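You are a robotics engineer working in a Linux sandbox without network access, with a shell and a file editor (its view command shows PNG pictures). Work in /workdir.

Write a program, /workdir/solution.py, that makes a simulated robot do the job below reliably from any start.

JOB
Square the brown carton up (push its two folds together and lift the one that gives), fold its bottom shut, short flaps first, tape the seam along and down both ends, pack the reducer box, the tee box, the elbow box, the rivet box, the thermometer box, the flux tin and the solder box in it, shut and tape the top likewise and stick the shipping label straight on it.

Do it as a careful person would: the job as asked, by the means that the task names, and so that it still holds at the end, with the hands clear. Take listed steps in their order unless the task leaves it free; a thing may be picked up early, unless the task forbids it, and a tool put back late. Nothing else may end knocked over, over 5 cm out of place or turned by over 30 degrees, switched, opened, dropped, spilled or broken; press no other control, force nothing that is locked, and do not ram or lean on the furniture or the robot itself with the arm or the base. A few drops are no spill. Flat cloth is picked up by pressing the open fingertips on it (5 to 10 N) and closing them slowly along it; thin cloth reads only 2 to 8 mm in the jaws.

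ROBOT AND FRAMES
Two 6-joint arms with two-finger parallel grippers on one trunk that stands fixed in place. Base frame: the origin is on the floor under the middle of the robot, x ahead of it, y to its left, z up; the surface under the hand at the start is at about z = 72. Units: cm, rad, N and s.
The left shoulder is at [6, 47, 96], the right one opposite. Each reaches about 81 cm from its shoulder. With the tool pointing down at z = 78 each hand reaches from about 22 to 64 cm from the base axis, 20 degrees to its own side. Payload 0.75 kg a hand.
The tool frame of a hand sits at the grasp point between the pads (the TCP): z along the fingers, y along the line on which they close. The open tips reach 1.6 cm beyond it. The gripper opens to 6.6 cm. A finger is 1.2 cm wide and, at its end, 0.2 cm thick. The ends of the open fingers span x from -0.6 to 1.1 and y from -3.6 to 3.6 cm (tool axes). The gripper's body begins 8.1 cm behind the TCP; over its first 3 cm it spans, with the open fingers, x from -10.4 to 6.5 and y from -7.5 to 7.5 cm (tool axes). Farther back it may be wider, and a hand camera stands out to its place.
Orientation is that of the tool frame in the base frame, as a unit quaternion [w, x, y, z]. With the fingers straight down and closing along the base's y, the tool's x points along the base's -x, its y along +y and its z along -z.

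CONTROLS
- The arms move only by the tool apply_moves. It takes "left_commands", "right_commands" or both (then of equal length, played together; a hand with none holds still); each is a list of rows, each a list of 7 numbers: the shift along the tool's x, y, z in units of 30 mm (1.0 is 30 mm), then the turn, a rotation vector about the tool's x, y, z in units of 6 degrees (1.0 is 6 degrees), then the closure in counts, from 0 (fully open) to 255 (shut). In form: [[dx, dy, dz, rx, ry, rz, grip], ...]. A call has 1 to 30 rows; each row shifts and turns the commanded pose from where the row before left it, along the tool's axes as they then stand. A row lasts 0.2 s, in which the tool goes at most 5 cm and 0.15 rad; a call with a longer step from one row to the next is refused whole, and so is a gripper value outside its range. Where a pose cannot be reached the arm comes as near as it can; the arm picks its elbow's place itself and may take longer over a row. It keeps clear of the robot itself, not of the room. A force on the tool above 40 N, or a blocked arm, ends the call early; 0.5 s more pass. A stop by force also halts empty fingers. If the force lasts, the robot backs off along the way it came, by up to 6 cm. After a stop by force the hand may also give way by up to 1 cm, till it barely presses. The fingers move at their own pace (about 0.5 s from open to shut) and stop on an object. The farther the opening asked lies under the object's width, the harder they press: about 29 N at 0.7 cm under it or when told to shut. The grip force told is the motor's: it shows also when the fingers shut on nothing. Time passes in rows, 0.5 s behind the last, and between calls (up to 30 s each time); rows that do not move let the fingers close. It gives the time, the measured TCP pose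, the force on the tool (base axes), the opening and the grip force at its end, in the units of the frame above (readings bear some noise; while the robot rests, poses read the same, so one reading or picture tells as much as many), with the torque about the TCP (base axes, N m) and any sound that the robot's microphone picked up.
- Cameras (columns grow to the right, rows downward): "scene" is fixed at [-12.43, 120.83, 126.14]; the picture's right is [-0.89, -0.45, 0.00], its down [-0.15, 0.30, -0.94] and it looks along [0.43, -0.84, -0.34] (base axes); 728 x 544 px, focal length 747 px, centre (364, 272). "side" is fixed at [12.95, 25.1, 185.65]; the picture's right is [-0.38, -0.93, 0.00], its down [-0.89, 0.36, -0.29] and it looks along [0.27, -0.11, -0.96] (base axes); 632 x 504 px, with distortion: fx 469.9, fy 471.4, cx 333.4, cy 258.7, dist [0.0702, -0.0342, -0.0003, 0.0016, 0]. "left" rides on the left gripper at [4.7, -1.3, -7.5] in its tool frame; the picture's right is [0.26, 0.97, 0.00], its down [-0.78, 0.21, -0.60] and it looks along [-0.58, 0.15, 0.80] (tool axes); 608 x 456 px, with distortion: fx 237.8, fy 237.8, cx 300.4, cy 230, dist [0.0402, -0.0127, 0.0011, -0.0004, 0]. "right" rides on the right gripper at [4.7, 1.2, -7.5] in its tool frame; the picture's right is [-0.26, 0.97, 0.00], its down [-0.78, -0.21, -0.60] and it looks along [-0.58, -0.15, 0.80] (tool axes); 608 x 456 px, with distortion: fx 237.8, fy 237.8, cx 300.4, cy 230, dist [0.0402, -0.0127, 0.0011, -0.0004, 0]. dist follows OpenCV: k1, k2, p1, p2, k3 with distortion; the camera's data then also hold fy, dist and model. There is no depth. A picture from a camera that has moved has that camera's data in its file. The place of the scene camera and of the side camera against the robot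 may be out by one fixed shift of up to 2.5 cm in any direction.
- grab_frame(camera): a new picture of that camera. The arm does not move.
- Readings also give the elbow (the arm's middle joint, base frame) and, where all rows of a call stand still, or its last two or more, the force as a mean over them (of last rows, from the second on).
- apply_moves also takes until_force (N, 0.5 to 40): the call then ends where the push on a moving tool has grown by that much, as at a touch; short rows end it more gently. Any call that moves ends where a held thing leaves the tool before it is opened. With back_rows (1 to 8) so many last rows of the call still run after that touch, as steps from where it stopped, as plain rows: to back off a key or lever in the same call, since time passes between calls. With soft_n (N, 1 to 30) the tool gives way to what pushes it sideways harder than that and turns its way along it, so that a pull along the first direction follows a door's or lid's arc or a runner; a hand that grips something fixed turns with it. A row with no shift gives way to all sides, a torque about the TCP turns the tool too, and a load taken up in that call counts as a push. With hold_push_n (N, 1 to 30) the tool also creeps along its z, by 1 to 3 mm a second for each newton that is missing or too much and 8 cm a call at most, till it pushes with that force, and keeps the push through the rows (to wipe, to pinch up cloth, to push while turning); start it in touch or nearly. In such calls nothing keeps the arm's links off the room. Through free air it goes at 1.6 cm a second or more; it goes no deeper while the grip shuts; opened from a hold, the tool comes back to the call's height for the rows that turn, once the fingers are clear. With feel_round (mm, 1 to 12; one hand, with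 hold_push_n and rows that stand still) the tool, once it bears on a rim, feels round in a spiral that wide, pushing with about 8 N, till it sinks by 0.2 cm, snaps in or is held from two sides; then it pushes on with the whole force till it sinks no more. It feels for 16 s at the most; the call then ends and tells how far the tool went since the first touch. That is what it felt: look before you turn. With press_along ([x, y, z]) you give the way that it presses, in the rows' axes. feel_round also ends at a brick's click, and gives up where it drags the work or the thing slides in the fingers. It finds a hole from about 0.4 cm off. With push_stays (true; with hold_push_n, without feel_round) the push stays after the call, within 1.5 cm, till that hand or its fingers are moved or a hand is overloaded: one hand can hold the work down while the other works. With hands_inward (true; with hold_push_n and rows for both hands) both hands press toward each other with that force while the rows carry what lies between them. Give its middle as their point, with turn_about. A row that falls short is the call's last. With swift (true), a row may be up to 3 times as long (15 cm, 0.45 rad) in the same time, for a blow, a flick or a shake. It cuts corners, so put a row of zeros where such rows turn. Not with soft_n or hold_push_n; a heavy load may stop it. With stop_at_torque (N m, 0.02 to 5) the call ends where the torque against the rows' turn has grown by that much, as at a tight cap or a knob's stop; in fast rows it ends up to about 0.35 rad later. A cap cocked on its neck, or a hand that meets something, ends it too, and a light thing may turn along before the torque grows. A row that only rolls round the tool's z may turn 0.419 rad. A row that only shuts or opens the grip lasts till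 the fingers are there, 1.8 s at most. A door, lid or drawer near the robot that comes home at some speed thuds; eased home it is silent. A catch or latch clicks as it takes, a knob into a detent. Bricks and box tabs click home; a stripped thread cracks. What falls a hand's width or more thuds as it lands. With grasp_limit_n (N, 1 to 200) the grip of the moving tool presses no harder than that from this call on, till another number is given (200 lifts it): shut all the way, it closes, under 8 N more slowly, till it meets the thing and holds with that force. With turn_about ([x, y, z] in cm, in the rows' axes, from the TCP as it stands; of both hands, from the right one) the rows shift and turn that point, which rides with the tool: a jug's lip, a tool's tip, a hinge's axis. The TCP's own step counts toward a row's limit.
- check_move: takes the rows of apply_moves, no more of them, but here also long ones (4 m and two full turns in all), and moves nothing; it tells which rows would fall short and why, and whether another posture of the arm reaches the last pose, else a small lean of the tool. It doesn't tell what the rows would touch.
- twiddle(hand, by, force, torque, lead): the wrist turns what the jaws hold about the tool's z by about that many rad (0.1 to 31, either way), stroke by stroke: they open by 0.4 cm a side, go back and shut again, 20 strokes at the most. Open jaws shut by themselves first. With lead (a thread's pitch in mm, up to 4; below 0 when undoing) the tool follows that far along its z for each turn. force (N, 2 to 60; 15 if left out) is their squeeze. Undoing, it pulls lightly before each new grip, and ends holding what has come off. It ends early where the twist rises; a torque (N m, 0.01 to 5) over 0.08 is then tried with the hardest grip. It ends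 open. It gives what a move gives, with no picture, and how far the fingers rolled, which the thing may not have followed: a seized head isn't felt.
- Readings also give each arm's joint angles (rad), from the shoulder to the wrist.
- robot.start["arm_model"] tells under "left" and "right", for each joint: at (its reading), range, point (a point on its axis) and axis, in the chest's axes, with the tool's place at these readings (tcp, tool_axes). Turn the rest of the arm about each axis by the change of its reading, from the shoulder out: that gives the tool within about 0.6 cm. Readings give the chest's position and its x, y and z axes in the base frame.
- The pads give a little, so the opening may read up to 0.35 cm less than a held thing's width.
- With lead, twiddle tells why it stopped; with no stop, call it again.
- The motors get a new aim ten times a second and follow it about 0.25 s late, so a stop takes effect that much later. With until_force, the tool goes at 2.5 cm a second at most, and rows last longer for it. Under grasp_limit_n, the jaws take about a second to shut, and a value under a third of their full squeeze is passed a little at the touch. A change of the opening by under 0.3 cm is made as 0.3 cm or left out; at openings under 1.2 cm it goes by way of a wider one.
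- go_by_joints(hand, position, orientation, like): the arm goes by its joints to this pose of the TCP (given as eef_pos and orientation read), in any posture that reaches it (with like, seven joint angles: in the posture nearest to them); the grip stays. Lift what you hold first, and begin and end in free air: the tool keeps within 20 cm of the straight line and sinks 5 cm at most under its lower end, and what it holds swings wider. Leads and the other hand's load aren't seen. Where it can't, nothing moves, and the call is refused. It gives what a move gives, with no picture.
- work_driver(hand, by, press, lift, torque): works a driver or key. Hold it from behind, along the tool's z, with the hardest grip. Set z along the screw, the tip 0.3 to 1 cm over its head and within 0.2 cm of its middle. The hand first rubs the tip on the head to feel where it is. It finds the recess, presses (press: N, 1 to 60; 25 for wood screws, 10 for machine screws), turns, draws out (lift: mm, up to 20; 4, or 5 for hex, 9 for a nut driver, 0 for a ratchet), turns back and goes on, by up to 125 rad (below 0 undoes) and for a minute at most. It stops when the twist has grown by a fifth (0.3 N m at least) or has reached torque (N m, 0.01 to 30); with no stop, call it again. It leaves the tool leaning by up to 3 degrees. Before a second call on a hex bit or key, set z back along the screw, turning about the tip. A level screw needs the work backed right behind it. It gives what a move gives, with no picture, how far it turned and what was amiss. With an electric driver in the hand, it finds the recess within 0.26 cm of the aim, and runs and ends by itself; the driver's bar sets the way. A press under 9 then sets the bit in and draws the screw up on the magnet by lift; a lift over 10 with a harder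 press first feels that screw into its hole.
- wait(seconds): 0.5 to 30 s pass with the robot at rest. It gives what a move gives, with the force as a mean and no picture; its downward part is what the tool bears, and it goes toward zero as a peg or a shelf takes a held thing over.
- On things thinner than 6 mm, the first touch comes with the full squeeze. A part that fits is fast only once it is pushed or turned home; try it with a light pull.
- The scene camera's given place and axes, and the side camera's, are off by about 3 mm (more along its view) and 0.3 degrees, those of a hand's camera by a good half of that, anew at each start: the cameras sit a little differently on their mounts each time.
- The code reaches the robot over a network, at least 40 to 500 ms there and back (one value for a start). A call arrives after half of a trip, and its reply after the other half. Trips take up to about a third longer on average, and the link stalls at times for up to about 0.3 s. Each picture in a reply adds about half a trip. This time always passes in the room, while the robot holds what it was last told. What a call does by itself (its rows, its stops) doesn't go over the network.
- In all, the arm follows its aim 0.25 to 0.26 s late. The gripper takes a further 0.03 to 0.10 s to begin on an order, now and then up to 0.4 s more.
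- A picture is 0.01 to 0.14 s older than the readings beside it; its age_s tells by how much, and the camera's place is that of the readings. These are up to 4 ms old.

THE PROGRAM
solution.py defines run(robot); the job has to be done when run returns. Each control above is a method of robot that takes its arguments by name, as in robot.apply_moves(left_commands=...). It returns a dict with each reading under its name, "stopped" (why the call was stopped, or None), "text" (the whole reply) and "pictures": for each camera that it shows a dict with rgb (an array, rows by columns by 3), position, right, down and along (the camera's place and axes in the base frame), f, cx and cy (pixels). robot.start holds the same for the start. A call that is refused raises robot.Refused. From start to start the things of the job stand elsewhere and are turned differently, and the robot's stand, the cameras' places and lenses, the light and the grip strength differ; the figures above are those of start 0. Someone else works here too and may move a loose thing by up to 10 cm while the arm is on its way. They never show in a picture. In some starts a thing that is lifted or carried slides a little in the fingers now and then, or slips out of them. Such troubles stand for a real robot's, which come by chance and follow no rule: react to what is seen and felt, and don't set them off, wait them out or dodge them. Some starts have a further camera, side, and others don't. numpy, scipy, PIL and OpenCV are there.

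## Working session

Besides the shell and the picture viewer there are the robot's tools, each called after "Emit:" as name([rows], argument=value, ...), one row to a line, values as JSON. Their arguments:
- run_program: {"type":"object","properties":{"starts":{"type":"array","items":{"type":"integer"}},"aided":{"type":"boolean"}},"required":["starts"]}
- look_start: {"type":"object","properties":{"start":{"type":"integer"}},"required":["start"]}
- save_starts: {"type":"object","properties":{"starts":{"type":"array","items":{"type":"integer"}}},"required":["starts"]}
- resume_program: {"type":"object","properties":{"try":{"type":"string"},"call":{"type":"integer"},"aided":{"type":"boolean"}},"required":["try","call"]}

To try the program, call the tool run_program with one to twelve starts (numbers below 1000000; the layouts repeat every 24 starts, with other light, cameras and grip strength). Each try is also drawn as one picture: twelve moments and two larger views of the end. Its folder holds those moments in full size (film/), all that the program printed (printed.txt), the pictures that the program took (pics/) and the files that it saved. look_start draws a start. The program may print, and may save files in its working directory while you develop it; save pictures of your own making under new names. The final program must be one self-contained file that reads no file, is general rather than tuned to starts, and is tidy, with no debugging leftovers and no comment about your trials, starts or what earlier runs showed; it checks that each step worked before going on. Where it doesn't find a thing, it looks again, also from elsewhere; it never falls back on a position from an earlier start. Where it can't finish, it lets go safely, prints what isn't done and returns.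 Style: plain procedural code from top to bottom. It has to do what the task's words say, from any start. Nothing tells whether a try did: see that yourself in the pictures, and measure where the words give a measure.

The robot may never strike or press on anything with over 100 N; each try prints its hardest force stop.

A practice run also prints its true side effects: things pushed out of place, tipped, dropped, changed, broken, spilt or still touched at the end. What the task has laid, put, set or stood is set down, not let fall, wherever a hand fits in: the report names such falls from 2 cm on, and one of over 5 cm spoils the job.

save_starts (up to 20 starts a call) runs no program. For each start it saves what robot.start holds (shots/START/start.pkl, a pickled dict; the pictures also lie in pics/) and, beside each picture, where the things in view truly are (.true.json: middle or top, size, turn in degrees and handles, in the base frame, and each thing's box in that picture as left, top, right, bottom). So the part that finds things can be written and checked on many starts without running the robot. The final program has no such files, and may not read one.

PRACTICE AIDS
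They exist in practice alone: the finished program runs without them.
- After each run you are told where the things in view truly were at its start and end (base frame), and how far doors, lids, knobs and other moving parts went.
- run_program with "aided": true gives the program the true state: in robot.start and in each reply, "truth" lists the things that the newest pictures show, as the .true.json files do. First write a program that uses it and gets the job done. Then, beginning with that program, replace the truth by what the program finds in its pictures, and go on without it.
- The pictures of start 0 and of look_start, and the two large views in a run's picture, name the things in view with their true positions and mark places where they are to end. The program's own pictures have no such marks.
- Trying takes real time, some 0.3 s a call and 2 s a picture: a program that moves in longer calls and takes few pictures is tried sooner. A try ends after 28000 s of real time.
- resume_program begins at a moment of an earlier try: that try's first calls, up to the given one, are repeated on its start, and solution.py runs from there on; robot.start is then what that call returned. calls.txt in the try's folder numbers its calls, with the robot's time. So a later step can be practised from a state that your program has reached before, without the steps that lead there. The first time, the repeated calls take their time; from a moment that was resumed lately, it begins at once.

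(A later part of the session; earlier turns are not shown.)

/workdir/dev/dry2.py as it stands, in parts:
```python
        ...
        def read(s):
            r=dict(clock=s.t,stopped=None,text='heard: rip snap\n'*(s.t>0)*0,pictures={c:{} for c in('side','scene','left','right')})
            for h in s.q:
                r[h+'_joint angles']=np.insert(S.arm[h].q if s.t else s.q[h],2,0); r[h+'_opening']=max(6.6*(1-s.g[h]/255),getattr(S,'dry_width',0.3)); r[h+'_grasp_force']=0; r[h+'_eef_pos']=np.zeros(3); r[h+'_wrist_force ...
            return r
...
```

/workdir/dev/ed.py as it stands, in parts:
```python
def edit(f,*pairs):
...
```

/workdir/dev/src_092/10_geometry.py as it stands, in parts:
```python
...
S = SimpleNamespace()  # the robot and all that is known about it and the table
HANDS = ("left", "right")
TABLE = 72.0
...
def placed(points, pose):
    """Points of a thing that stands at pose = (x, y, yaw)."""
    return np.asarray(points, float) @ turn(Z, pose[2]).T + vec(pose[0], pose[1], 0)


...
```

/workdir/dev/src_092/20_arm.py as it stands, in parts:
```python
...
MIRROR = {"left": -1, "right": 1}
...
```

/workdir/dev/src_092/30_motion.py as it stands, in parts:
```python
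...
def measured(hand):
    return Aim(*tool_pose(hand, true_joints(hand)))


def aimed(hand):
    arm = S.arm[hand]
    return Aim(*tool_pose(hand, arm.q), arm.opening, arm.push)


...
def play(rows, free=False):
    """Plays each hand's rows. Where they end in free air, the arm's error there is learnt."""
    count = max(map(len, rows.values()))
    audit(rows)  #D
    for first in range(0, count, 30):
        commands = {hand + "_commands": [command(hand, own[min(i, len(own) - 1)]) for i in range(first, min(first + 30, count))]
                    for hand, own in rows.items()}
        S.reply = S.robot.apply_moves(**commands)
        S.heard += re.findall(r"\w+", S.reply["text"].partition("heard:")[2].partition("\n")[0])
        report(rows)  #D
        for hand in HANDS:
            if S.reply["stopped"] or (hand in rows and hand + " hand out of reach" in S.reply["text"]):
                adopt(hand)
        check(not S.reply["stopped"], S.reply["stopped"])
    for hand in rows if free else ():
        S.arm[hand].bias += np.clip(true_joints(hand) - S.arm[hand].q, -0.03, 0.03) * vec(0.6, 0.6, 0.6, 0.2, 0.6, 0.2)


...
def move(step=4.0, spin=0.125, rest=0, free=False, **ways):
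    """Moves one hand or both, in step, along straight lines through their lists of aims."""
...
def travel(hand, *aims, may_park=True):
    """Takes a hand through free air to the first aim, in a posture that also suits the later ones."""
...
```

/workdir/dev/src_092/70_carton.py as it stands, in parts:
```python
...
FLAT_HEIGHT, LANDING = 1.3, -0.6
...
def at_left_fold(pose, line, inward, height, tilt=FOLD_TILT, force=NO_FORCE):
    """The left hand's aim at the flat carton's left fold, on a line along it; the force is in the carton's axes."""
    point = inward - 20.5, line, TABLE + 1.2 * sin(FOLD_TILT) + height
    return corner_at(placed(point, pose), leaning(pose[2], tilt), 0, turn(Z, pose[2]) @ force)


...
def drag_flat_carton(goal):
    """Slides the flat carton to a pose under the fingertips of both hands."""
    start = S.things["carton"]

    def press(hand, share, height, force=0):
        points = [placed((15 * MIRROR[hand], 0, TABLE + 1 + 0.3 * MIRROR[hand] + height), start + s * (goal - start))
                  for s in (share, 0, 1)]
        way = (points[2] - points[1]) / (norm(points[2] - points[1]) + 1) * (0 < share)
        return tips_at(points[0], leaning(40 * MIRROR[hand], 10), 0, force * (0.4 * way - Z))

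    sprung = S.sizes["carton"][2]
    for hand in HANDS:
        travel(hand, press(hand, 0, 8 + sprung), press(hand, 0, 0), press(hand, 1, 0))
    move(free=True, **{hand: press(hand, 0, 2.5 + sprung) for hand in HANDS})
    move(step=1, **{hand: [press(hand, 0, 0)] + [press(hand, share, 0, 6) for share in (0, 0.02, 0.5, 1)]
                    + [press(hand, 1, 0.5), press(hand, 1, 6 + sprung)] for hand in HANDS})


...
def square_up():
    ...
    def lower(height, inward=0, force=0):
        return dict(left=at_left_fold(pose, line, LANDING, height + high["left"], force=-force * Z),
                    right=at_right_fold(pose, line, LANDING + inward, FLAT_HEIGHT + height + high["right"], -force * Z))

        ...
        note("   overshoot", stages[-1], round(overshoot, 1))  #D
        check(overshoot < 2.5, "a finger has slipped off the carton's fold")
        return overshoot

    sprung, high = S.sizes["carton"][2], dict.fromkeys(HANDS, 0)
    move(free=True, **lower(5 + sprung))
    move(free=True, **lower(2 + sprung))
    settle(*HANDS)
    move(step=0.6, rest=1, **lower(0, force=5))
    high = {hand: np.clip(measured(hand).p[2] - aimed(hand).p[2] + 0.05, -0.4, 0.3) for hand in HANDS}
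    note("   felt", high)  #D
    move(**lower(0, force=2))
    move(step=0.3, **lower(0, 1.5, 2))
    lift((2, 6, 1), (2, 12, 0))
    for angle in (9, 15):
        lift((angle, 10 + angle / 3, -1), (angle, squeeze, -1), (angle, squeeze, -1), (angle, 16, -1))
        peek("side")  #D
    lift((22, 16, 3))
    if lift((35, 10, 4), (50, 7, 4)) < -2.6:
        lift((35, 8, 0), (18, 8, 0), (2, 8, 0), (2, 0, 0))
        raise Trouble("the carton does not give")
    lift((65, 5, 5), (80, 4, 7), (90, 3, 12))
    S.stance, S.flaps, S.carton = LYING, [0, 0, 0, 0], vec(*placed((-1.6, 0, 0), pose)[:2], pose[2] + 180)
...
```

```bash
cd /workdir/runs && for d in $(ls -d 0[6-9]*_start*); do if grep -q "^felt" $d/log.txt 2>/dev/null; then python3 - "$d" <<'E'
import sys,re
d=sys.argv[1]; L=open(d+'/log.txt').read().split('\n')
for i,l in enumerate(L):
    if l.startswith('felt'):
        land=L[i-1]; 
        m=re.findall(r'p\[([^\]]*)\] d\[([^\]]*)\] a\d+ F\[([^\]]*)\]',land)
        sq=[x for x in L[:i] if x.startswith('squaring')][-1]
        nxt=[x for x in L[i:i+5] if 'lift' in x][:1]
        m2=re.findall(r'p\[([^\]]*)\] d\[([^\]]*)\] a\d+ F\[([^\]]*)\]',nxt[0]) if nxt else None
        ov=[x.split(')')[-1] for x in L[i:i+18] if x.startswith('overshoot')]
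        tr=[x[:70] for x in L[i:i+20] if x.startswith('TROUBLE')][:1]
        f=lambda s:[float(v) for v in s.split()]
        if len(m)==2 and m2 and len(m2)==2:
            import math
            a,b=f(m2[0][0]),f(m2[1][0])
            print(d, 'z',f(m[0][0])[2],'dz',f(m[0][1])[2],'Fz',f(m[0][2])[2],'| R dz',f(m[1][1])[2],'| span %.1f'%math.hypot(a[0]-b[0],a[1]-b[1]),'zl',a[2], 'dy',f(m2[0][1])[1], ''.join(ov), sq[8:48], tr)
E
fi; done
```

```text
067_start15 z 73.6 dz -0.1 Fz 15.0 | R dz 0.1 | span 38.8 zl 73.7 dy -0.4  1.2 1.1 1.2 1.3  [39.6 2 -86.1] [0.4 2.9 13.6] best [39. []
067_start16 z 73.7 dz 0.0 Fz 3.0 | R dz -0.3 | span 39.0 zl 73.8 dy -0.3  1.0 0.9 0.9 0.9  [44.3 4.8 -89.6] [2.1 2.2 2 ] best [44  []
067_start8 z 73.8 dz 0.1 Fz 15.0 | R dz -0.2 | span 39.5 zl 73.8 dy 0.3  0.5 0.5 0.5 0.4  [46 -5.7 -90 ] [0.7 1.1 2.8] best [40 - []
068_start15 z 73.7 dz -0.0 Fz 10.0 | R dz -0.0 | span 39.2 zl 73.7 dy -0.3  0.8 0.6 0.3 0.2  [39.9 2 -86 ] [0.4 4 16 ] best [39.9 2  []
068_start8 z 73.7 dz -0.1 Fz 11.0 | R dz -0.1 | span 39.4 zl 73.7 dy -0.2  0.7 0.6 0.3 0.2  [40.8 -6.7 -85.7] [0.6 0.9 1.4] best [4 []
070_start15 z 73.7 dz -0.0 Fz 13.0 | R dz -0.0 | span 39.3 zl 73.8 dy -0.3  0.7 0.7 0.3 0.1  [39.5 2.1 -86.2] [0.2 2.3 12 ] best [39 []
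070_start8 z 73.7 dz 0.0 Fz 4.0 | R dz -0.1 | span 39.3 zl 73.7 dy -0.3  0.7 0.4 0.2 0.2  [40.8 -6.8 -85.3] [0.6 1 1.4] best [41  []
071_start16 z 74.0 dz 0.3 Fz 2.0 | R dz -0.3 | span 39.2 zl 74.1 dy -0.3  0.9 0.5 -0.3 0.0  [42 5.2 -89.5] [2.8 2.8 3.4] best [40 5 []
071_start23 z 73.8 dz 0.1 Fz 22.0 | R dz -0.0 | span 39.8 zl 73.8 dy 0.3  0.2 -0.2  [39 9.7 -85.4] [1.7 2.1 3.1] best [39 1 ['TROUBLE square the carton up stopped in row 7 (left hand): the force o']
071_start23 z 73.7 dz 0.0 Fz 15.0 | R dz -0.2 | span 39.9 zl 73.8 dy 0.1  0.2 -0.2 -0.7 -0.7  [38.6 9.7 -88.7] [1.5 2.1 3.7] best [39 []
071_start8 z 73.7 dz -0.0 Fz 13.0 | R dz -0.1 | span 39.3 zl 73.7 dy -0.2  0.7 0.5 0.2 0.2  [40.8 -6.6 -85.6] [0.8 1 1.6] best [40  []
072_start11 z 73.7 dz -0.1 Fz 3.0 | R dz -0.2 | span 39.3 zl 73.7 dy -0.3  0.6 0.4 -0.5 -0.4  [40.9 -4.1 -89.2] [-0 0 0.4] best [41 - []
078_start11 z 73.7 dz -0.0 Fz 5.0 | R dz -0.1 | span 39.6 zl 73.6 dy -0.2  0.4 0.2 -0.5 -0.1  [41.2 -3.5 -90.2] [-0.1 -0.1 0.2] best  []
078_start16 z 73.7 dz -0.0 Fz 2.0 | R dz -0.1 | span 39.0 zl 73.7 dy -0.1  1.0 0.5 -0.5 -0.1  [42.5 4.7 -89.7] [3.3 2.9 2.7] best [40 []
078_start20 z 73.7 dz -0.0 Fz 4.0 | R dz 0.2 | span 38.9 zl 73.8 dy -0.6  1.2 1.0 0.1 0.1  [41.1 2.7 -90.2] [-0 -0 0.3] best [41 2 []
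078_start7 z 73.8 dz 0.1 Fz 14.0 | R dz -0.2 | span 39.6 zl 73.8 dy -0.0  0.4 -0.2 -1.2 -1.4  [38.8 0.4 -90.2] [0.3 0.2 0.1] best [41 ['TROUBLE square the carton up stopped in row 6 (right hand): the force ']
078_start7 z 74.0 dz 0.3 Fz 3.0 | R dz 0.1 | span 35.8 zl 74.6 dy -2.2  4.2  [41 -0.5 -91.3] [-0.1 -0 0.5] best [41  ["TROUBLE square the carton up a finger has slipped off the carton's fol"]
078_start7 z 73.7 dz 0.0 Fz 14.0 | R dz -0.2 | span 39.6 zl 73.8 dy -0.1  0.4 -0.0 -1.3 -1.2  [41.2 -0.8 -91.6] [0 0.2 0.7] best [41  []
079_start27 z 73.7 dz -0.0 Fz 12.0 | R dz -0.2 | span 39.2 zl 73.8 dy -0.4  0.8 0.6 -0.2 -0.1  [40.9 6 -89.5] [-0.1 -0.1 0.2] best [41 []
079_start31 z 73.7 dz -0.0 Fz 11.0 | R dz -0.2 | span 39.2 zl 73.7 dy -0.5  0.9 0.3 -1.1 -0.8  [38.6 0 -90.1] [0.5 0.4 0.3] best [42 0 []
079_start35 z 73.6 dz -0.1 Fz 3.0 | R dz -0.2 | span 39.5 zl 73.8 dy -0.5  0.5 0.1 -0.6 -0.3  [41.3 -3.5 -89.1] [-0.1 -0 0.4] best [4 []
081_start24 z 73.5 dz -0.2 Fz 12.0 | R dz -0.2 | span 39.7 zl 73.5 dy -0.2  0.3 0.0 -0.7 -0.8  [42.4 -5.7 -92.3] [0.5 0.7 1.2] best [4 []
081_start25 z 73.5 dz -0.2 Fz 12.0 | R dz -0.3 | span 37.8 zl 73.5 dy -0.8  2.2 2.0 0.7 0.2  [38.4 5.5 -90.1] [0.3 0.4 0.4] best [41 []
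081_start28 z 73.5 dz -0.2 Fz 3.0 | R dz -0.5 | span 39.3 zl 73.6 dy -0.4  0.7 -0.3  [41.5 9.7 -89.7] [0.4 0.5 1.3] best [41 ['TROUBLE square the carton up stopped in row 10 (right hand): the arm w']
081_start28 z 73.5 dz -0.2 Fz 4.0 | R dz -0.4 | span 39.4 zl 73.6 dy -0.2  0.6 -0.3  [41.3 9.6 -90.3] [0.4 0.4 0.9] best [41 ['TROUBLE square the carton up stopped in row 9 (right hand): the arm wa']
081_start28 z 73.5 dz -0.2 Fz 3.0 | R dz -0.4 | span 39.3 zl 73.6 dy -0.4  0.7 -0.3  [41.2 9.9 -89.8] [0.5 0.5 0.9] best [41 ['TROUBLE square the carton up stopped in row 10 (right hand): the arm w']
081_start28 z 73.6 dz -0.1 Fz 3.0 | R dz -0.4 | span 39.1 zl 73.7 dy -0.6  0.9 0.0  [41 9.2 -90.8] [0.3 0.3 0.7] best [41 9 ['TROUBLE square the carton up stopped in row 9 (right hand): the arm wa']
081_start30 z 73.8 dz 0.1 Fz 12.0 | R dz -0.4 | span 39.7 zl 73.9 dy -0.5  0.5 -0.4 -4.6 0.5  [41.4 6.5 -89.2] [-0.1 0.1 0.6] best [4 ['TROUBLE square the carton up the carton does not give']
081_start30 z 73.8 dz 0.1 Fz 15.0 | R dz -0.3 | span 39.5 zl 73.8 dy -0.5  0.6 -0.5 -4.5 0.4  [41.2 7.4 -88.4] [0.1 0.3 0.8] best [41 ['TROUBLE square the carton up the carton does not give']
081_start30 z 73.8 dz 0.1 Fz 13.0 | R dz -0.3 | span 39.5 zl 73.9 dy -0.5  0.6 0.3 -0.6 -0.4  [40.9 6.4 -89.3] [-0.1 -0 0.4] best [41 []
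082_start23 z 73.7 dz 0.0 Fz 11.0 | R dz -0.3 | span 39.7 zl 73.8 dy -0.3  0.3 -0.3 -0.3 0.0 -0.2  [39 10.5 -86.3] [1.3 2 6.4] best [39 10 []
082_start28 z 73.5 dz -0.2 Fz 3.0 | R dz -0.4 | span 39.5 zl 73.5 dy -0.2  0.6 0.1 0.4 0.2 -0.6 -0.4  [41.6 9.7 -89.7] [0.4 0.5 1.4] best [41 []
082_start30 z 73.8 dz 0.1 Fz 15.0 | R dz -0.3 | span 39.6 zl 73.9 dy -0.4  0.5 0.0 0.1 0.1 0.1  [41.3 6.5 -88.7] [-0.1 0.2 0.7] best [4 ['TROUBLE square the carton up stopped in row 3 (right hand): the arm wa']
082_start30 z 73.8 dz 0.1 Fz 16.0 | R dz -0.4 | span 39.4 zl 73.9 dy -0.8  0.7 0.3 0.3 0.3 0.4  [41.5 7.2 -91 ] [0 0.1 0.6] best [41 6. []
084_start25 z 73.6 dz -0.1 Fz 14.0 | R dz -0.4 | span 38.2 zl 73.6 dy -0.8  1.9 1.8 0.5 -0.2  [38.4 5.5 -89.9] [0.4 0.4 0.4] best [41 []
084_start28 z 73.5 dz -0.2 Fz 10.0 | R dz -0.5 | span 39.5 zl 73.6 dy -0.3  0.7 -0.2 -4.2 0.3  [41.5 9.7 -90.2] [0.4 0.5 1.1] best [41 ['TROUBLE square the carton up the carton does not give']
084_start28 z 73.6 dz -0.1 Fz 9.0 | R dz -0.3 | span 39.3 zl 73.6 dy -0.3  0.8 0.6 -0.1 0.1  [40.6 9.8 -91.8] [0.5 0.5 0.9] best [41 []
084_start33 z 73.7 dz 0.1 Fz 16.0 | R dz -0.5 | span 39.3 zl 73.9 dy -0.6  0.8 0.5 -0.4 -1.0  [41.3 0.3 -90.2] [0.3 0.3 0.7] best [41 []
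084_start34 z 73.7 dz -0.0 Fz 14.0 | R dz -0.2 | span 39.6 zl 73.8 dy -0.4  0.5 -0.5 -4.6 0.4  [40.4 11.4 -93.1] [1.1 1.2 2 ] best [40 ['TROUBLE square the carton up the carton does not give']
084_start34 z 73.7 dz -0.0 Fz 14.0 | R dz -0.2 | span 39.6 zl 73.8 dy -0.1  0.4 -0.4 -4.4 0.3  [40.3 11.2 -95.8] [1.3 1.9 2.8] best [4 ['TROUBLE square the carton up the carton does not give']
084_start34 z 73.7 dz -0.0 Fz 12.0 | R dz -0.1 | span 39.7 zl 73.8 dy -0.4  0.4 -0.1 -0.9 -0.8  [40 11.1 -94.9] [1.2 1.5 2.5] best [40  []
086_start28 z 73.6 dz -0.1 Fz 8.0 | R dz -0.4 | span 39.4 zl 73.6 dy -0.3  0.6 0.6 0.6 0.4 -0.7 -0.8  [41.6 9.6 -89.8] [0.4 0.4 1.3] best [41 []
086_start34 z 73.6 dz -0.1 Fz 9.0 | R dz -0.1 | span 39.3 zl 73.7 dy -0.5  0.7 0.7 0.6 0.3 -0.9 -0.8  [40.6 10.9 -93.8] [1.1 1.4 2.4] best [4 []
086_start36 z 73.6 dz -0.1 Fz 9.0 | R dz -0.3 | span 39.5 zl 73.6 dy -0.3  0.6 0.7 0.6 0.3 -0.5 -0.8  [40.2 1.7 -89.6] [-0.1 0.2 0.5] best [4 []
086_start37 z 73.7 dz -0.0 Fz 15.0 | R dz -0.4 | span 38.9 zl 73.9 dy -0.6  1.1 1.0 1.1 0.9 -0.2 -1.1  [40.8 -6.1 -91.8] [-0.1 0.1 0.6] best [ []
086_start38 z 73.6 dz -0.1 Fz 6.0 | R dz -0.2 | span 39.6 zl 73.7 dy -0.2  0.5 0.5 0.5 0.3 -0.5 -0.3  [40.4 -2 -89.7] [-0.1 -0 0 ] best [40.4 []
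086_start41 z 73.7 dz 0.0 Fz 10.0 | R dz -0.2 | span 38.6 zl 73.9 dy -0.7  1.4 1.4 1.4 1.0 0.1 -0.9  [39 3.3 -90.4] [0.2 0.5 6 ] best [40 3. []
086_start54 z 73.8 dz 0.1 Fz 12.0 | R dz -0.2 | span 39.7 zl 73.8 dy -0.1  0.4 0.4 0.3 0.0 -1.1 -0.8  [40.2 5.9 -88.9] [-0 -0 1.3] best [40 6 []
086_start58 z 73.5 dz -0.2 Fz 4.0 | R dz 0.0 | span 39.6 zl 73.6 dy -0.4  0.5 0.5 0.4 0.1 -1.1 -1.1  [40.6 11.1 -93.8] [1 1.3 2.2] best [40. []
087_start36 z 73.5 dz -0.1 Fz 13.0 | R dz -0.4 | span 39.5 zl 73.6 dy -0.3  0.6 0.7 0.6 0.2 -0.6 -0.9  [40.2 1.6 -89.9] [-0.1 0.2 0.5] best [4 []
087_start37 z 73.7 dz 0.0 Fz 13.0 | R dz -0.4 | span 38.9 zl 74.0 dy -0.7  1.1 1.1 1.1 0.9 -0.2 -1.0  [41 -5.5 -92.7] [0 0.4 0.8] best [41 -6 []
087_start38 z 73.6 dz -0.1 Fz 4.0 | R dz -0.2 | span 39.6 zl 73.7 dy -0.2  0.4 0.5 0.5 0.2 -0.4 -0.3  [40.2 -2 -89.4] [-0.1 -0 0 ] best [40.2 []
087_start41 z 73.7 dz -0.0 Fz 12.0 | R dz -0.2 | span 38.7 zl 73.9 dy -0.8  1.4 1.4 1.4 1.1 0.1 -0.9  [39 3.2 -90.3] [0.1 0.5 5.9] best [40 3 []
092_start42 z 73.7 dz -0.0 Fz 21.0 | R dz -0.3 | span 39.3 zl 73.7 dy -0.4  0.7 0.8 0.7 0.5 -0.4 -1.2  [41.7 1 -87.3] [0.2 0.5 1 ] best [41 1  []
092_start43 z 73.7 dz 0.0 Fz 17.0 | R dz -0.5 | span 40.0 zl 73.8 dy -0.0  0.0 0.0 -0.1 -0.3 -1.2 -0.7  [38.9 7 -94.5] [-0 0.2 4.6] best [39 7  []
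092_start45 z 73.8 dz 0.1 Fz 22.0 | R dz -0.4 | span 39.7 zl 74.0 dy -0.2  0.4 0.4 0.4 0.2 -0.7 -0.9  [41 -8.3 -90.5] [-0.1 -0.1 0.2] best [4 []
092_start46 z 74.1 dz 0.4 Fz 23.0 | R dz 0.1 | span 39.2 zl 74.2 dy -0.3  0.9 1.2 1.0 0.6 -1.6  [40.2 -7.2 -92.9] [0.1 0.8 5.7] best [4 ['TROUBLE square the carton up stopped in row 9 (left hand): the force o']
092_start46 z 74.3 dz 0.6 Fz 25.0 | R dz 0.1 | span 38.7 zl 74.5 dy -0.7  1.3  [41.2 -7.7 -90.5] [0.2 0.5 2.9] best [4 ['TROUBLE square the carton up stopped in row 10 (left hand): the force ']
092_start46 z 73.8 dz 0.1 Fz 22.0 | R dz -0.3 | span 39.5 zl 74.0 dy -0.3  0.5 0.4 0.3 0.0 -0.8 -1.2  [41.2 -7.4 -91.2] [0.1 0.6 4.6] best [4 []
```

```bash
cd /workdir/dev && grep -n "failures\|TRIES" src/*.py; sed -n 330,520p src/70_carton.py
```

```text
src/60_table.py:110:    fits = {fold: fit_carton(views, LYING._replace(fold=fold), pose, [55 * (fold > 80), 0, 0, 0], 15 if S.failures else 9)
src/60_table.py:156:    fits = {top: fit_carton([view], stance, S.carton, flaps, 15 if S.failures else 9) for top, (stance, flaps) in choices.items()}
src/60_table.py:168:    if S.failures < 2:
src/70_carton.py:100:    squeeze = min(24 + S.failures, 880 / waist_lever(pose[None], line)[0])
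src/70_carton.py:214:    if not (S.failures and see_tube()):
src/70_carton.py:294:    if S.failures:
src/70_carton.py:305:    if S.failures:
src/70_carton.py:393:    return 1.3 + 0.4 * S.failures
src/70_carton.py:484:    if S.failures:
src/70_carton.py:496:    if S.failures:
src/80_tape.py:107:    if S.failures:
src/80_tape.py:272:    if not (S.failures and seam_is_taped()):
src/85_pack.py:20:    if S.failures:
src/85_pack.py:117:    if S.failures or name not in S.things:
src/90_label.py:78:    lying = S.failures and label_on_carton()
src/95_run.py:4:TRIES = 4
src/95_run.py:49:    for S.failures in range(TRIES):
src/95_run.py:50:        S.unsure = S.failures > 0
    return leaning(90 - MIRROR[hand] * (90 + swing), tilt, MIRROR[hand] * roll)


def on_flap(out, angle, radius, away):
    """A point off the outer face of the flap on the side `out`, and that face's normal."""
    normal = out * cos(angle) + Z * sin(angle)
    hinge = out * vec(HALF_LENGTH, HALF_WIDTH, 0)
    return hinge + radius * (Z * cos(angle) - out * sin(angle)) + (CARD + away) * normal, normal


def at_short_flap(hand, angle, away=0, rest=0):
    """Shut fingertips on the short flap at that hand's end."""
    radius = np.interp(angle, (-10, 0, 40, 60, 120), (7, 6.5, 7, 6.6, 5.2))
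    point, normal = on_flap(-MIRROR[hand] * X, angle, radius, away + 0.15)
    tilt = np.interp(angle, (0, 60, 130), (32, 22, 10))
    R = from_side(hand, tilt, 90 * (hand == roles()[0]))
    return on_carton(tips_at(point - CARD * Z, R, 0, -normal * crease_force(angle, radius, 27, rest) * (away == 0)))


def astride_edge(hand, point, outward, height, away, force):
    """An open hand with one fingertip outside a wall, and the other on the flap that folds from it."""
    R = leaning(azimuth_of(outward) + 180, 15, 90 * MIRROR[hand])
    middle = point + (away - OPEN / 2 * cos(15)) * outward + (height - OPEN / 2 * sin(15)) * Z
    return on_carton(tips_at(middle, R, OPEN, -force * Z))


def astride_end(height, away=0, force=0):
    hand = roles()[0]
    return astride_edge(hand, vec(-MIRROR[hand] * (HALF_LENGTH + CARD), 1.5, 0), -MIRROR[hand] * X, height, away, force)


def astride_far_side(height, away=0, force=0):
    return astride_edge("left", vec(1, -HALF_WIDTH - CARD, 0), -Y, height, away, force)


def pinching_far_flap(angle, radius, opening, inward=0, force=0, along=7):
    """The folding hand's fingers on both faces of the far flap."""
    hand, fold = roles()[1], turn(-X, angle)
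    point = vec(-MIRROR[hand] * along, -HALF_WIDTH, 0) + fold @ vec(0, inward - CARD / 2, radius)
    return on_carton(tips_at(point, fold @ from_side(hand, np.interp(radius, (4.5, 10), (15, 30))), opening, -force * Z))


def over_far_flap(angle, up=0, force=6):
    """The holding fingers' flank on the far flap's edge, which it pushes straight down, so that the carton does not slide."""
    hand, edge, face = roles()[0], on_flap(-Y, angle, FLAP, 0)[0], on_flap(-Y, angle, FLAP - 2.2, 0)[0]
    R = from_side(hand, 58, swing=20)
    tip = vec(-7.5 * MIRROR[hand], edge[1] - 2.2, max(edge[2] - 0.5, face[2]) + up)
    return on_carton(tips_at(tip - 0.6 * R[:, 0], R, 0, -force * Z * (up == 0)))


def pinching_near_flap(hand, height, opening, outward=0, force=0, pose=None):
    point = vec(-7 * MIRROR[hand], HALF_WIDTH + CARD / 2 + outward, height)
    return on_carton(tips_at(point, from_side(hand, 20), opening, -force * Z), pose)


def pressing_near_flap(angle, away=0, force=0):
    point, normal = on_flap(Y, angle, 6.7, away)
    R = leaning(-90, np.interp(angle, (0, 90), (35, 25)))
    return on_carton(corner_at(point, R, 0, -normal * (force + crease_force(angle, 6.7, 38)) * (away == 0)))


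def leeway():
    """How far outside a wall a fingertip comes down to hold it."""
    return 1.3 + 0.4 * S.failures


def fold_short_flaps():
    """Folds both short flaps; the holding hand stays on its flap."""
    holder, folder = roles()
    first, second = partial(at_short_flap, holder), partial(at_short_flap, folder)
    fresh = S.flaps[HANDS.index(holder)] < 30
    travel(folder, backed(second(-10, 1), 4), second(112), pinching_far_flap(0, 10, 4), pinching_far_flap(50, 0, 4))
    travel(holder, *[backed(first(-10, 1), 4), first(112)][:2 * fresh], astride_end(8, leeway()), astride_end(0),
           over_far_flap(48, 3), over_far_flap(90))
    confirm_carton()
    angles = [0, 20, 40, 60, 80] + ([100, 118] if S.flaps[2] < 10 else [92])
    move(step=2, free=True, **{folder: second(-10, 1), holder: first(-10, 1) if fresh else astride_end(5, leeway())})
    if fresh:
        move(step=1, **{holder: [first(a) for a in angles], folder: [second(a) for a in angles[:4]]})
        move(step=2, **{holder: [first(85, rest=62), first(58, 0.5), first(58, 3), astride_end(8, leeway()), astride_end(5, leeway())]})
    move(step=1, **{holder: [astride_end(2, leeway(), 2), astride_end(-0.3, leeway(), 5), astride_end(-0.3, 0, 5)]})
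    check(tips_of(holder)[2] < -0.2, f"the {holder} short flap does not go down")
    move(step=1, **{folder: [second(min(a, 108)) for a in angles[4 * fresh:]]})
    S.flaps[:2] = 90, 90
    between = on_carton(tips_at(vec(-7 * MIRROR[folder], -3, 10.5), from_side(folder, 30), 5))
    move(step=2.5, **{folder: [second(85, rest=57), second(54, 0.5), second(54, 4), between, pinching_far_flap(0, 10.5, 5)]})
    see_carton(*[90 if hand == holder else (10, 90) for hand in HANDS], *S.flaps[2:])
    check(min(S.flaps[:2]) > 35, f"the {folder} short flap does not stay in")


def hold_near_flap(hand, goal=None):
    """Pinches the near long flap, by which the hand then holds the carton or takes it to a goal."""
    pinching, splay = partial(pinching_near_flap, hand), -8 * sin(S.flaps[3])
    travel(hand, pinching(11, 5, 0.7 * splay), pinching(3, 5), pinching(3, 5, pose=goal))
    confirm_carton(7)
    move(free=True, **{hand: [pinching(10, 5, 0.7 * splay), pinching(3, 5, 0.5 * splay)]})
    move(rest=3, **{hand: pinching(3, 0)})
    check(0.1 < opening_of(hand) < 0.9, "the fingers have missed the near flap")


def let_go(hand):
    move(rest=2, **{hand: Aim(*aimed(hand)[:2], 4)})
    move(**{hand: backed(aimed(hand), 8)})


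def fold_far_flap():
    """Pinches the far long flap at its crease and starts it over the short ones; the other hand presses it home."""
    holder, folder = roles()
    splay = 0.4 + 5.6 * sin(S.flaps[2])
    move(step=2.5, free=True, **{folder: [pinching_far_flap(0, 10.5, 5, splay), pinching_far_flap(0, 7, 5, splay),
                                          pinching_far_flap(0, 4, 4, 0.4)]})
    settle(folder)
    move(step=1, **{folder: pinching_far_flap(0, -0.2, 2.6, 0.4, 4)})
    move(rest=3, **{folder: pinching_far_flap(0, -0.2, 0, force=4)})
    check(0.1 < opening_of(folder) < 0.6 and tips_of(folder)[2] < 0.9, "the fingers have missed the far flap")
    move(step=0.5, spin=0.08, **{folder: [pinching_far_flap(angle, -0.2, 0, force=3) for angle in (20, 40, 51)]})
    check(opening_of(folder) < 1.2, "the far flap jams on the short ones")
    S.flaps[:3] = 90, 90, 48
    move(step=2.5, **{holder: [astride_end(2, 0.8), astride_end(11, 0.8)]})
    move(free=True, **{holder: over_far_flap(50, 4)})
    move(step=0.7, **{holder: [over_far_flap(50, 0.5), over_far_flap(54)]})
    move(rest=2, **{folder: pinching_far_flap(50, 0.3, 1.4)})
    out = [pinching_far_flap(51, radius, opening, along=along)
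           for radius, opening, along in ((1.7, 1.6, 7.4), (3, 2.6, 7.8), (4.8, 4, 8.3), (5, 4, 17))]
    move(step=1.5, **{folder: out + [shifted(out[-1], 8 * Z - 2 * MIRROR[folder] * heading(S.carton[2]))]})
    S.flaps[2] = 54
    hold_near_flap(folder)
    move(step=0.8, **{holder: [over_far_flap(65), over_far_flap(78, force=8), over_far_flap(92, force=13)]})
    check(tips_of(holder)[2] < 2, "the far flap does not go down")
    move(step=1.5, **{holder: [over_far_flap(70, 0.3), over_far_flap(48, 0.5), over_far_flap(48, 4)]})
    let_go(folder)
    move(**{hand: shifted(aimed(hand), vec(0, -12 * MIRROR[hand], 4)) for hand in HANDS})


def slide_carton(goal):
    """Takes the carton by its near flap, with the right hand, to a pose on the table."""
    hold_near_flap("right", goal)
    way = [pinching_near_flap("right", 3.2, 0, pose=pose) for pose in np.linspace(S.carton, goal, 6)[1:]]
    move(step=1.5, spin=0.09, right=way + [pinching_near_flap("right", 3, 0, force=3, pose=goal)])
    S.carton = goal


def bring_carton_back(allowed):
    """Slides the open carton to its place if it stands too far from there."""
    spot = free_spot(*(FOR_FOLDING if S.stance == BOTTOM_UP else FOR_PACKING))
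    if norm((S.carton - spot) * vec(1, 1, 0.3)) > allowed:
        slide_carton(spot)
        let_go("right")
        park("right")
        see_carton()


def fold_first_flaps():
    """Folds the short flaps and, over them, the far long flap."""
    if S.failures:
        see_carton((0, 88), (0, 88), (-12, 60), S.flaps[3])
    if S.flaps[2] < 35:
        bring_carton_back(7)
        fold_short_flaps()
        fold_far_flap()
        see_carton(85, 85, (2, 62), S.flaps[3])
        check(S.flaps[2] > 35, "the far flap does not stay over the short ones")


def fold_near_flap():
    """Turns the carton for the gun, and folds the near long flap while the left hand holds the far one."""
    if S.failures:
        see_carton(85, 85, (30, 62), (-12, 60))
    rest = S.flaps[3]
    if rest > 35:
        return
    slide_carton(free_spot(*FOR_TAPING))
    travel("left", astride_far_side(9, leeway()), astride_far_side(0))
    see_carton(85, 85, (30, 62), rest / 2)
    move(step=1.2, left=[astride_far_side(8, leeway()), astride_far_side(5, leeway(), 2),
                         astride_far_side(0.2, leeway(), 9), astride_far_side(0.1, 0, 8)])
    check(tips_of("left")[2] < 0.6, "the far flap does not go down")
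    S.flaps[2] = 88
    let_go("right")
    travel("right", backed(pressing_near_flap(rest - 8, 1), 4), pressing_near_flap(90))
    move(free=True, right=pressing_near_flap(rest - 8, 1))
    move(step=1, right=[pressing_near_flap(angle) for angle in np.linspace(rest + 2, 75, 5)] + [pressing_near_flap(92, force=3)])
    move(step=2, right=[pressing_near_flap(60, 0.3), pressing_near_flap(40, 2), backed(pressing_near_flap(30, 4), 12)],
         left=[astride_far_side(3, 0.8), astride_far_side(8, 0.8), shifted(astride_far_side(8, 0.8), vec(-5, 12, 3))])
    see_carton(85, 85, (30, 62), (2, 62))
    check(S.flaps[3] > 35, "the near flap does not stay in")
```

```bash
cd /workdir/dev && cat > /tmp/e1.py <<'E'
exec(open('ed.py').read())
edit('70', '''    move(step=0.6, rest=1, **lower(0, force=5))
    high = {hand: np.clip(measured(hand).p[2] - aimed(hand).p[2] + 0.05, -0.4, 0.3) for hand in HANDS}
''', '''    move(step=0.6, rest=1, **lower(0, force=5))
    for out in (0.6, 1.2):
        if above_aim("left") > 0.22:  # the fingertip stands on the fold, not beside it
            move(step=0.6, rest=1, left=[at_left_fold(pose, line, LANDING - out, height, force=-force * Z)
                                         for height, force in ((1.2, 0), (0, 0), (0, 5))])
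    high = {hand: np.clip(above_aim(hand) + 0.05, -0.4, 0.3) for hand in HANDS}
''',
'''    def press(hand, share, height, force=0):
        points = [placed((15 * MIRROR[hand], 0, TABLE + 1 + 0.3 * MIRROR[hand] + height), start + s * (goal - start))
                  for s in (share, 0, 1)]
''', '''    def press(hand, share, height, force=0):
        top = TABLE + (0.7 + 0.1 * sprung if hand == "left" else 1.3 + 0.4 * sprung)
        points = [placed((15 * MIRROR[hand], 0, top + height), start + s * (goal - start)) for s in (share, 0, 1)]
''',
'''    start = S.things["carton"]

    def press''', '''    start, sprung = S.things["carton"], S.sizes["carton"][2]

    def press''',
'''    sprung = S.sizes["carton"][2]
    for hand in HANDS:
        travel(hand, press''', '''    for hand in HANDS:
        travel(hand, press''')
edit('95','TRIES = 4','TRIES = 5')
E
python3 /tmp/e1.py; grep -n "def measured" -B12 -A25 src/20_arm.py; grep -n "measured(.*p\[2\]" src/*.py
```

```text
src/80_tape.py:147:    check(measured("right").p[2] < GUN_LIES + 3, "the tape gun does not come down on its board")
```

```bash
cd /workdir/dev && cat src/20_arm.py src/30_motion.py
```

```text
# ---------------------------------------------------------------- the arms

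SHOULDER = {"left": vec(6, 47, 96), "right": vec(6, -47, 96)}
MIRROR = {"left": -1, "right": 1}
UPPER_ARM, FOREARM, HAND_LENGTH = np.hypot(30, 5.955), 30.0, 19.97
ELBOW_BEND = np.arctan2(5.955, 30)
LOWEST = vec(-3.054, -1.815, 0.035, -3.054, -1.8326, -3.054)
HIGHEST = vec(3.054, 1.2217, 3.1067, 3.054, 2.199, 3.054)
GIVE = np.radians(vec(0.78, 0.2, 0.17, 2, 0.33, 2.5))  # how far the joints yield per N m
OPEN = 6.6


def about_z(angle):
    c, s = np.cos(angle), np.sin(angle)
    return np.array([[c, -s, 0], [s, c, 0], [0, 0, 1]])


def about_y(angle):
    c, s = np.cos(angle), np.sin(angle)
    return np.array([[c, 0, s], [0, 1, 0], [-s, 0, c]])


def joints_in(reply, hand):
    return np.delete(np.array(reply[hand + "_joint angles"], float), 2)


def elbow_of(hand, q):
    return SHOULDER[hand] + UPPER_ARM * (about_z(MIRROR[hand] * q[0]) @ about_y(q[1] + ELBOW_BEND))[:, 2]


def tool_pose(hand, q):
    m = MIRROR[hand]
    forearm = about_z(m * q[0]) @ about_y(q[1] + q[2])
    R = forearm @ about_z(m * q[3]) @ about_y(q[4]) @ about_z(m * q[5])
    return elbow_of(hand, q) + FOREARM * forearm[:, 2] + HAND_LENGTH * R[:, 2], R


def wrist_of(hand, p, R):
    """The middle of the wrist, from the shoulder."""
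    return p - HAND_LENGTH * R[:, 2] - SHOULDER[hand]


def postures(hand, p, R):
    """The two sets of joint angles that bring the tool to a pose, or as near to it as the arm reaches."""
    m = MIRROR[hand]
    wrist = wrist_of(hand, p, R)
    d = min(norm(wrist), UPPER_ARM + FOREARM - 0.01)
    waist = np.arctan2(wrist[1], wrist[0])
    lean = np.arctan2(np.hypot(wrist[0], wrist[1]), wrist[2])
    upper = lean - np.arccos((UPPER_ARM ** 2 + d ** 2 - FOREARM ** 2) / (2 * UPPER_ARM * d))
    fore = lean + np.arccos((FOREARM ** 2 + d ** 2 - UPPER_ARM ** 2) / (2 * FOREARM * d))
    M = (about_z(waist) @ about_y(fore)).T @ R
    return [vec(m * waist, upper - ELBOW_BEND, fore - upper + ELBOW_BEND,
                m * np.arctan2(s * M[1, 2], s * M[0, 2]), s * np.arccos(np.clip(M[2, 2], -1, 1)),
                m * np.arctan2(s * M[2, 1], -s * M[2, 0])) for s in (1, -1)]


def posture_near(hand, p, R, near):
    """The joint angles for a pose that follow on smoothly from those given."""
    choices = postures(hand, p, R)
    for q in choices:
        q[[3, 5]] += 2 * np.pi * np.round((near - q)[[3, 5]] / (2 * np.pi))
    return min(choices, key=lambda q: np.abs(q - near).sum())


def jacobian(hand, q):
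    """Motion of the tool (m, rad) per rad of each joint."""
    p, R = tool_pose(hand, q)
    moved = [tool_pose(hand, q + step) for step in 1e-5 * np.eye(6)]
    return np.column_stack([np.r_[(p2 - p) / 100, rotvec_of(R2 @ R.T)] for p2, R2 in moved]) / 1e-5


DOWNWARD = np.diag([-1.0, 1, -1])
TO_JOINTS = {hand: np.linalg.inv(jacobian(hand, postures(hand, SHOULDER[hand] + vec(32, 0, -16), DOWNWARD)[0]))
             for hand in HANDS}


def joint_offsets(hand, error):
    """How far the joints are off their readings, from the tool's shift and turn in a middling pose."""
    return TO_JOINTS[hand] @ error[6:]


# ---------------------------------------------------------------- poses to aim at

Aim = namedtuple("Aim", "p R opening push", defaults=(None, np.zeros(6)))  # push: force (N) and torque (N m)
NO_FORCE = np.zeros(3)


def leaning(azimuth, tilt, roll=0):
    """The tool leaning from straight down toward an azimuth; unrolled, its camera is on the trailing side."""
    return turn(Z, azimuth) @ turn(Y, -tilt) @ DOWNWARD @ turn(Z, roll)


def tips_at(point, R, opening=None, force=NO_FORCE):
    return Aim(point - 1.6 * R[:, 2], R, opening, np.r_[force, NO_FORCE])


def corner_at(point, R, opening=None, force=NO_FORCE):
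    """Aims the fingertips' corners that lie away from the camera."""
    return tips_at(point + 0.6 * R[:, 0], R, opening, force)


def shifted(aim, shift):
    return Aim(aim.p + shift, aim.R, aim.opening)


def backed(aim, distance):
    return shifted(aim, -distance * aim.R[:, 2])


def measured(hand):
    return Aim(*tool_pose(hand, true_joints(hand)))


def aimed(hand):
    arm = S.arm[hand]
    return Aim(*tool_pose(hand, arm.q), arm.opening, arm.push)


def true_joints(hand):
    return joints_in(S.reply, hand) + joint_offsets(hand, S.errors[hand])


def opening_of(hand):
    return S.reply[hand + "_opening"]


# ---------------------------------------------------------------- keeping clear

HAND_PARTS = {hand: [((-2.5, -7.5, -10.7), (2.5, 7.5, -8.1)), ((-2.8, -3, -22), (2.8, 3, -10.5)),
                     ((-10.8, -2.4, -13.8), (-2.5, 2.4, -10.2)),
                     ((4.2, 1.25 * m - 1.2, -9.4), (6.6, 1.25 * m + 1.2, -6.8))] for hand, m in MIRROR.items()}


def block_points(low, high):
    """Points along the edges of a block."""
    axes = [np.linspace(a, b, int((b - a) / 2) + 2) for a, b in zip(low, high)]
    points = grid(*axes)
    return points[((points == low) | (points == high)).sum(1) >= 2]


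BODY_POINTS = {hand: np.vstack([block_points(*part) for part in parts]) for hand, parts in HAND_PARTS.items()}


def finger_points(opening):
    a, b, outer, s = grid([-1, 1], [-1, 1], [0, 1], [0, 1, 2, 3, 4, 5, 6, 8]).T
    stout = np.minimum(s, 6)
    return np.column_stack([a * (0.6 + 0.36 * stout), b * (opening / 2 + outer * (0.2 + 0.4 * stout)), 1.6 - s])


def hand_points(hand, opening, load=None):
    """Points on a hand and on the blocks that it carries, in the tool's axes."""
    load = S.arm[hand].load if load is None else load
    return np.vstack([finger_points(opening), BODY_POINTS[hand]] + [block_points(*part) for part in load])


def hand_blocks(hand, aim):
    wide = S.arm[hand].opening / 2
    fingers = [((-1.4, -wide - 1, -1.5), (1.4, wide + 1, 1.6)), ((-2.6, -wide - 2.4, -8), (2.6, wide + 2.4, -1.5))]
    return [(aim.p, aim.R, low, high) for low, high in HAND_PARTS[hand] + fingers + S.arm[hand].load]


def gaps(points, blocks):
    """The distance of each point from the nearest block, given as origin, axes and two corners."""
    return np.min([gap_to_block((points - origin) @ R, low, high) for origin, R, low, high in blocks], 0)


def room(points, aims, blocks):
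    """The least distance from the blocks of points that ride with the tool, at each of these poses."""
    return gaps(np.array([aim[0] + points @ aim[1].T for aim in aims]), blocks).min(1)


# ---------------------------------------------------------------- moving

Row = namedtuple("Row", "q opening push")


def adopt(hand):
    """Takes the pose in which the arm stands as the commanded one, as the robot does after a stop."""
    arm = S.arm[hand]
    arm.q, arm.sent = true_joints(hand), tool_pose(hand, joints_in(S.reply, hand))
    arm.push, arm.way, arm.bias = np.zeros((3, 6))


def as_read(hand, q):
    return np.clip(q - joint_offsets(hand, S.errors[hand]) - S.arm[hand].bias, LOWEST + 0.004, HIGHEST - 0.004)


def command(hand, row):
    """The robot's row for these joint angles, led by what friction, weight and the push take away."""
    arm = S.arm[hand]
    arm.way = np.clip(arm.way + (row.q - arm.q) / 0.002, -1, 1)
    offsets = joint_offsets(hand, S.errors[hand])
    arm.q, arm.opening, arm.push = np.clip(row.q, LOWEST + offsets, HIGHEST + offsets), row.opening, row.push
    weight = norm(wrist_of(hand, *tool_pose(hand, row.q))[:2]) / 9.5
    lead = np.radians(vec(0.12, 0.15 + 0.09 * weight, 0.47, 0.2, 0.25, 0.12) * arm.way - vec(0, 0.1 * weight, 0, 0, 0, 0))
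    if row.push.any():
        lead += GIVE * (jacobian(hand, row.q).T @ row.push)
    (p0, R0), (p, R) = arm.sent, tool_pose(hand, as_read(hand, row.q + lead))
    shift, spin = (p - p0) @ R0, rotvec_of(R0.T @ R)
    shift *= 4.95 / max(norm(shift), 4.95)
    spin *= 0.149 / max(norm(spin), 0.149)
    arm.sent = p0 + R0 @ shift, R0 @ rotation(spin)
    return [*map(float, shift / 3), *map(float, np.degrees(spin) / 6), float(np.clip(255 * (1 - row.opening / OPEN), 0, 255))]


def play(rows, free=False):
    """Plays each hand's rows. Where they end in free air, the arm's error there is learnt."""
    count = max(map(len, rows.values()))
    audit(rows)  #D
    for first in range(0, count, 30):
        commands = {hand + "_commands": [command(hand, own[min(i, len(own) - 1)]) for i in range(first, min(first + 30, count))]
                    for hand, own in rows.items()}
        S.reply = S.robot.apply_moves(**commands)
        S.heard += re.findall(r"\w+", S.reply["text"].partition("heard:")[2].partition("\n")[0])
        report(rows)  #D
        for hand in HANDS:
            if S.reply["stopped"] or (hand in rows and hand + " hand out of reach" in S.reply["text"]):
                adopt(hand)
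        check(not S.reply["stopped"], S.reply["stopped"])
    for hand in rows if free else ():
        S.arm[hand].bias += np.clip(true_joints(hand) - S.arm[hand].q, -0.03, 0.03) * vec(0.6, 0.6, 0.6, 0.2, 0.6, 0.2)


def straight_rows(hand, q, start, aim, count):
    spin = rotvec_of(start.R.T @ aim.R)
    rows = []
    for share in np.arange(1, count + 1) / count:
        q = posture_near(hand, start.p + share * (aim.p - start.p), start.R @ rotation(share * spin), q)
        rows.append(Row(q, start.opening if aim.opening is None else aim.opening, start.push + share * (aim.push - start.push)))
    return rows


def rows_needed(start, aim, step, spin=0.125):
    steps = norm(aim.p - start.p) / step, norm(rotvec_of(start.R.T @ aim.R)) / spin, norm(aim.push - start.push) / 3
    return int(max(steps) + 0.999) or 1


def move(step=4.0, spin=0.125, rest=0, free=False, **ways):
    """Moves one hand or both, in step, along straight lines through their lists of aims."""
    ways = {hand: way if isinstance(way, list) else [way] for hand, way in ways.items()}
    rows = {hand: [Row(S.arm[hand].q, S.arm[hand].opening, S.arm[hand].push)] for hand in ways}
    for i in range(max(map(len, ways.values()))):
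        legs = {hand: (Aim(*tool_pose(hand, rows[hand][-1].q), *rows[hand][-1][1:]), way[min(i, len(way) - 1)])
                for hand, way in ways.items()}
        count = max(rows_needed(*leg, step, spin) for leg in legs.values())
        for hand, leg in legs.items():
            rows[hand] += straight_rows(hand, rows[hand][-1].q, *leg, count)
    play({hand: own[1:] + own[-1:] * rest for hand, own in rows.items()}, free)


def set_fingers(hand, opening):
    arm = S.arm[hand]
    play({hand: [Row(arm.q, opening, arm.push)] * 4})


def settle(*hands):
    """Brings hands in free air closer to their aims."""
    for _ in range(2):
        astray = [hand for hand in hands if norm(measured(hand).p - aimed(hand).p) > 0.2]
        for hand in astray:
            lag = S.arm[hand].q - true_joints(hand)
            S.arm[hand].way = np.where(np.abs(lag) > 0.002, np.sign(lag), S.arm[hand].way)
        if astray:
            play({hand: [Row(S.arm[hand].q, S.arm[hand].opening, S.arm[hand].push)] * 2 for hand in astray}, True)


def joint_paths(hand, aims):
    """For both postures of the wrist: the room (rad) to joint limits, stretched elbow and wrist, and the path."""
    paths = []
    for q in postures(hand, aims[0].p, aims[0].R):
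        path = [q]
        for start, aim in zip(aims, aims[1:]):
            path += [row.q for row in straight_rows(hand, path[-1], start, aim, rows_needed(start, aim, 5, 0.25))]
        read = np.array(path) - joint_offsets(hand, S.errors[hand])
        margins = read - LOWEST, HIGHEST - read, read[:, 2] - ELBOW_BEND, np.abs(read[:, 4])
        paths.append((min(margin.min() for margin in margins), np.array(path)))
    return paths


def effort(hand, q):
    """How much it takes to get to these joint angles."""
    return np.abs(q - S.arm[hand].q).sum() + 3 * (q[4] * S.arm[hand].q[4] < 0)


def posture_for(hand, aims):
    """Joint angles for the first of the aims from which the arm can follow the others."""
    margin, path = max(joint_paths(hand, aims), key=lambda choice: min(choice[0], 0.25) - 0.005 * effort(hand, choice[1][0]))
    if margin < 0.12: note("   MARGIN", hand, round(margin, 2), path[0], path.min(0), path.max(0))  #D
    return path[0]


def ease(hand, aims):
    """How much room (rad), up to what is ample, the joints have along these aims."""
    return min(0.4, max(margin for margin, _ in joint_paths(hand, aims)))


def joint_rows(hand, start, goal):
    poses = [Aim(*tool_pose(hand, q)) for q in np.linspace(start, goal, 11)]
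    speed = max(max(norm(b.p - a.p) / 4.2, norm(rotvec_of(a.R.T @ b.R)) / 0.13) for a, b in zip(poses, poses[1:]))
    return list(np.linspace(start, goal, int(max(10 * speed, np.abs(goal - start).max() / 0.16)) + 2)[1:])


def detour(hand, q, shift):
    """Joint angles along a straight line from q."""
    start = Aim(*tool_pose(hand, q))
    return [q] + [row.q for row in straight_rows(hand, q, start, shifted(start, shift), int(norm(shift) / 4) + 1)]


def clear_route(hand, goal, opening):
    """A way out, across and in to these joint angles that keeps the hand clear of everything."""
    other = HANDS[hand == "left"]
    blocks = obstacles() + hand_blocks(other, aimed(other))
    points = hand_points(hand, max(opening, S.arm[hand].opening))
    aside = -MIRROR[hand] * Y
    shifts = [0 * Z, 6 * Z, 12 * Z, 6 * Z + 10 * aside, 19 * Z, 14 * Z + 18 * aside]
    wanted = min(3.0, room(points, [tool_pose(hand, q) for q in (S.arm[hand].q, goal)], blocks).min() - 0.2)
    best = (-np.inf, [], [goal], [])
    for out, back in sorted(itertools.product(shifts, shifts), key=lambda pair: norm(pair[0]) + norm(pair[1])):
        leaving, coming = detour(hand, S.arm[hand].q, out), detour(hand, goal, back)[::-1]
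        between = joint_rows(hand, leaving[-1], coming[0])
        read = np.array(leaving[1:] + coming[:-1]).reshape(-1, 6) - joint_offsets(hand, S.errors[hand])
        if (read < LOWEST - 0.1).any() or (read > HIGHEST + 0.1).any():
            continue
        ends = room(points, [tool_pose(hand, q) for q in leaving + coming], blocks).min() - wanted
        middle = room(points, [tool_pose(hand, q) for q in between], blocks)
        share = np.linspace(0, 1, len(middle))
        score = min(ends, (middle - np.minimum(3.0, wanted + 1.0 * len(middle) * np.minimum(share, 1 - share))).min())
        if score > best[0]:
            best = (score, leaving[1:] if out.any() else [], between, coming[1:] if back.any() else [])
        if score >= 0:
            break
    if best[0] < 0: note("   ROUTE", hand, round(best[0], 1), round(wanted, 1))  #D
    check(best[0] > -3, f"the {hand} hand finds no clear way")
    return best[1:]


def flip_wrist(hand, q):
    """Goes by joints to the wrist's other posture, which rows cannot reach."""
    arm = S.arm[hand]
    read = as_read(hand, q)
    p, R = tool_pose(hand, read)
    S.reply = S.robot.go_by_joints(hand=hand, position=p.tolist(), like=np.insert(read, 2, 0).tolist(),
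                                   orientation=np.roll(Rotation.from_matrix(R).as_quat(), 1).tolist())
    arm.q, arm.sent = q, (p, R)
    report([hand])  #D
    if S.reply["stopped"]:
        adopt(hand)
    check(not S.reply["stopped"], S.reply["stopped"])


def travel(hand, *aims, may_park=True):
    """Takes a hand through free air to the first aim, in a posture that also suits the later ones."""
    goal = posture_for(hand, aims)
    opening = S.arm[hand].opening if aims[0].opening is None else aims[0].opening
    leaving, between, coming = clear_route(hand, goal, opening)
    rows = [Row(q, S.arm[hand].opening, aims[0].push) for q in leaving]
    if goal[4] * S.arm[hand].q[4] < 0:
        if rows:
            play({hand: rows})
        try:
            flip_wrist(hand, between[-1])
        except S.robot.Refused:
            check(may_park, f"the {hand} wrist cannot turn over")
            park(hand)
            return travel(hand, *aims, may_park=False)
        rows, between = [], between[-1:]
    play({hand: rows + [Row(q, opening, aims[0].push) for q in between + coming]}, True)
```

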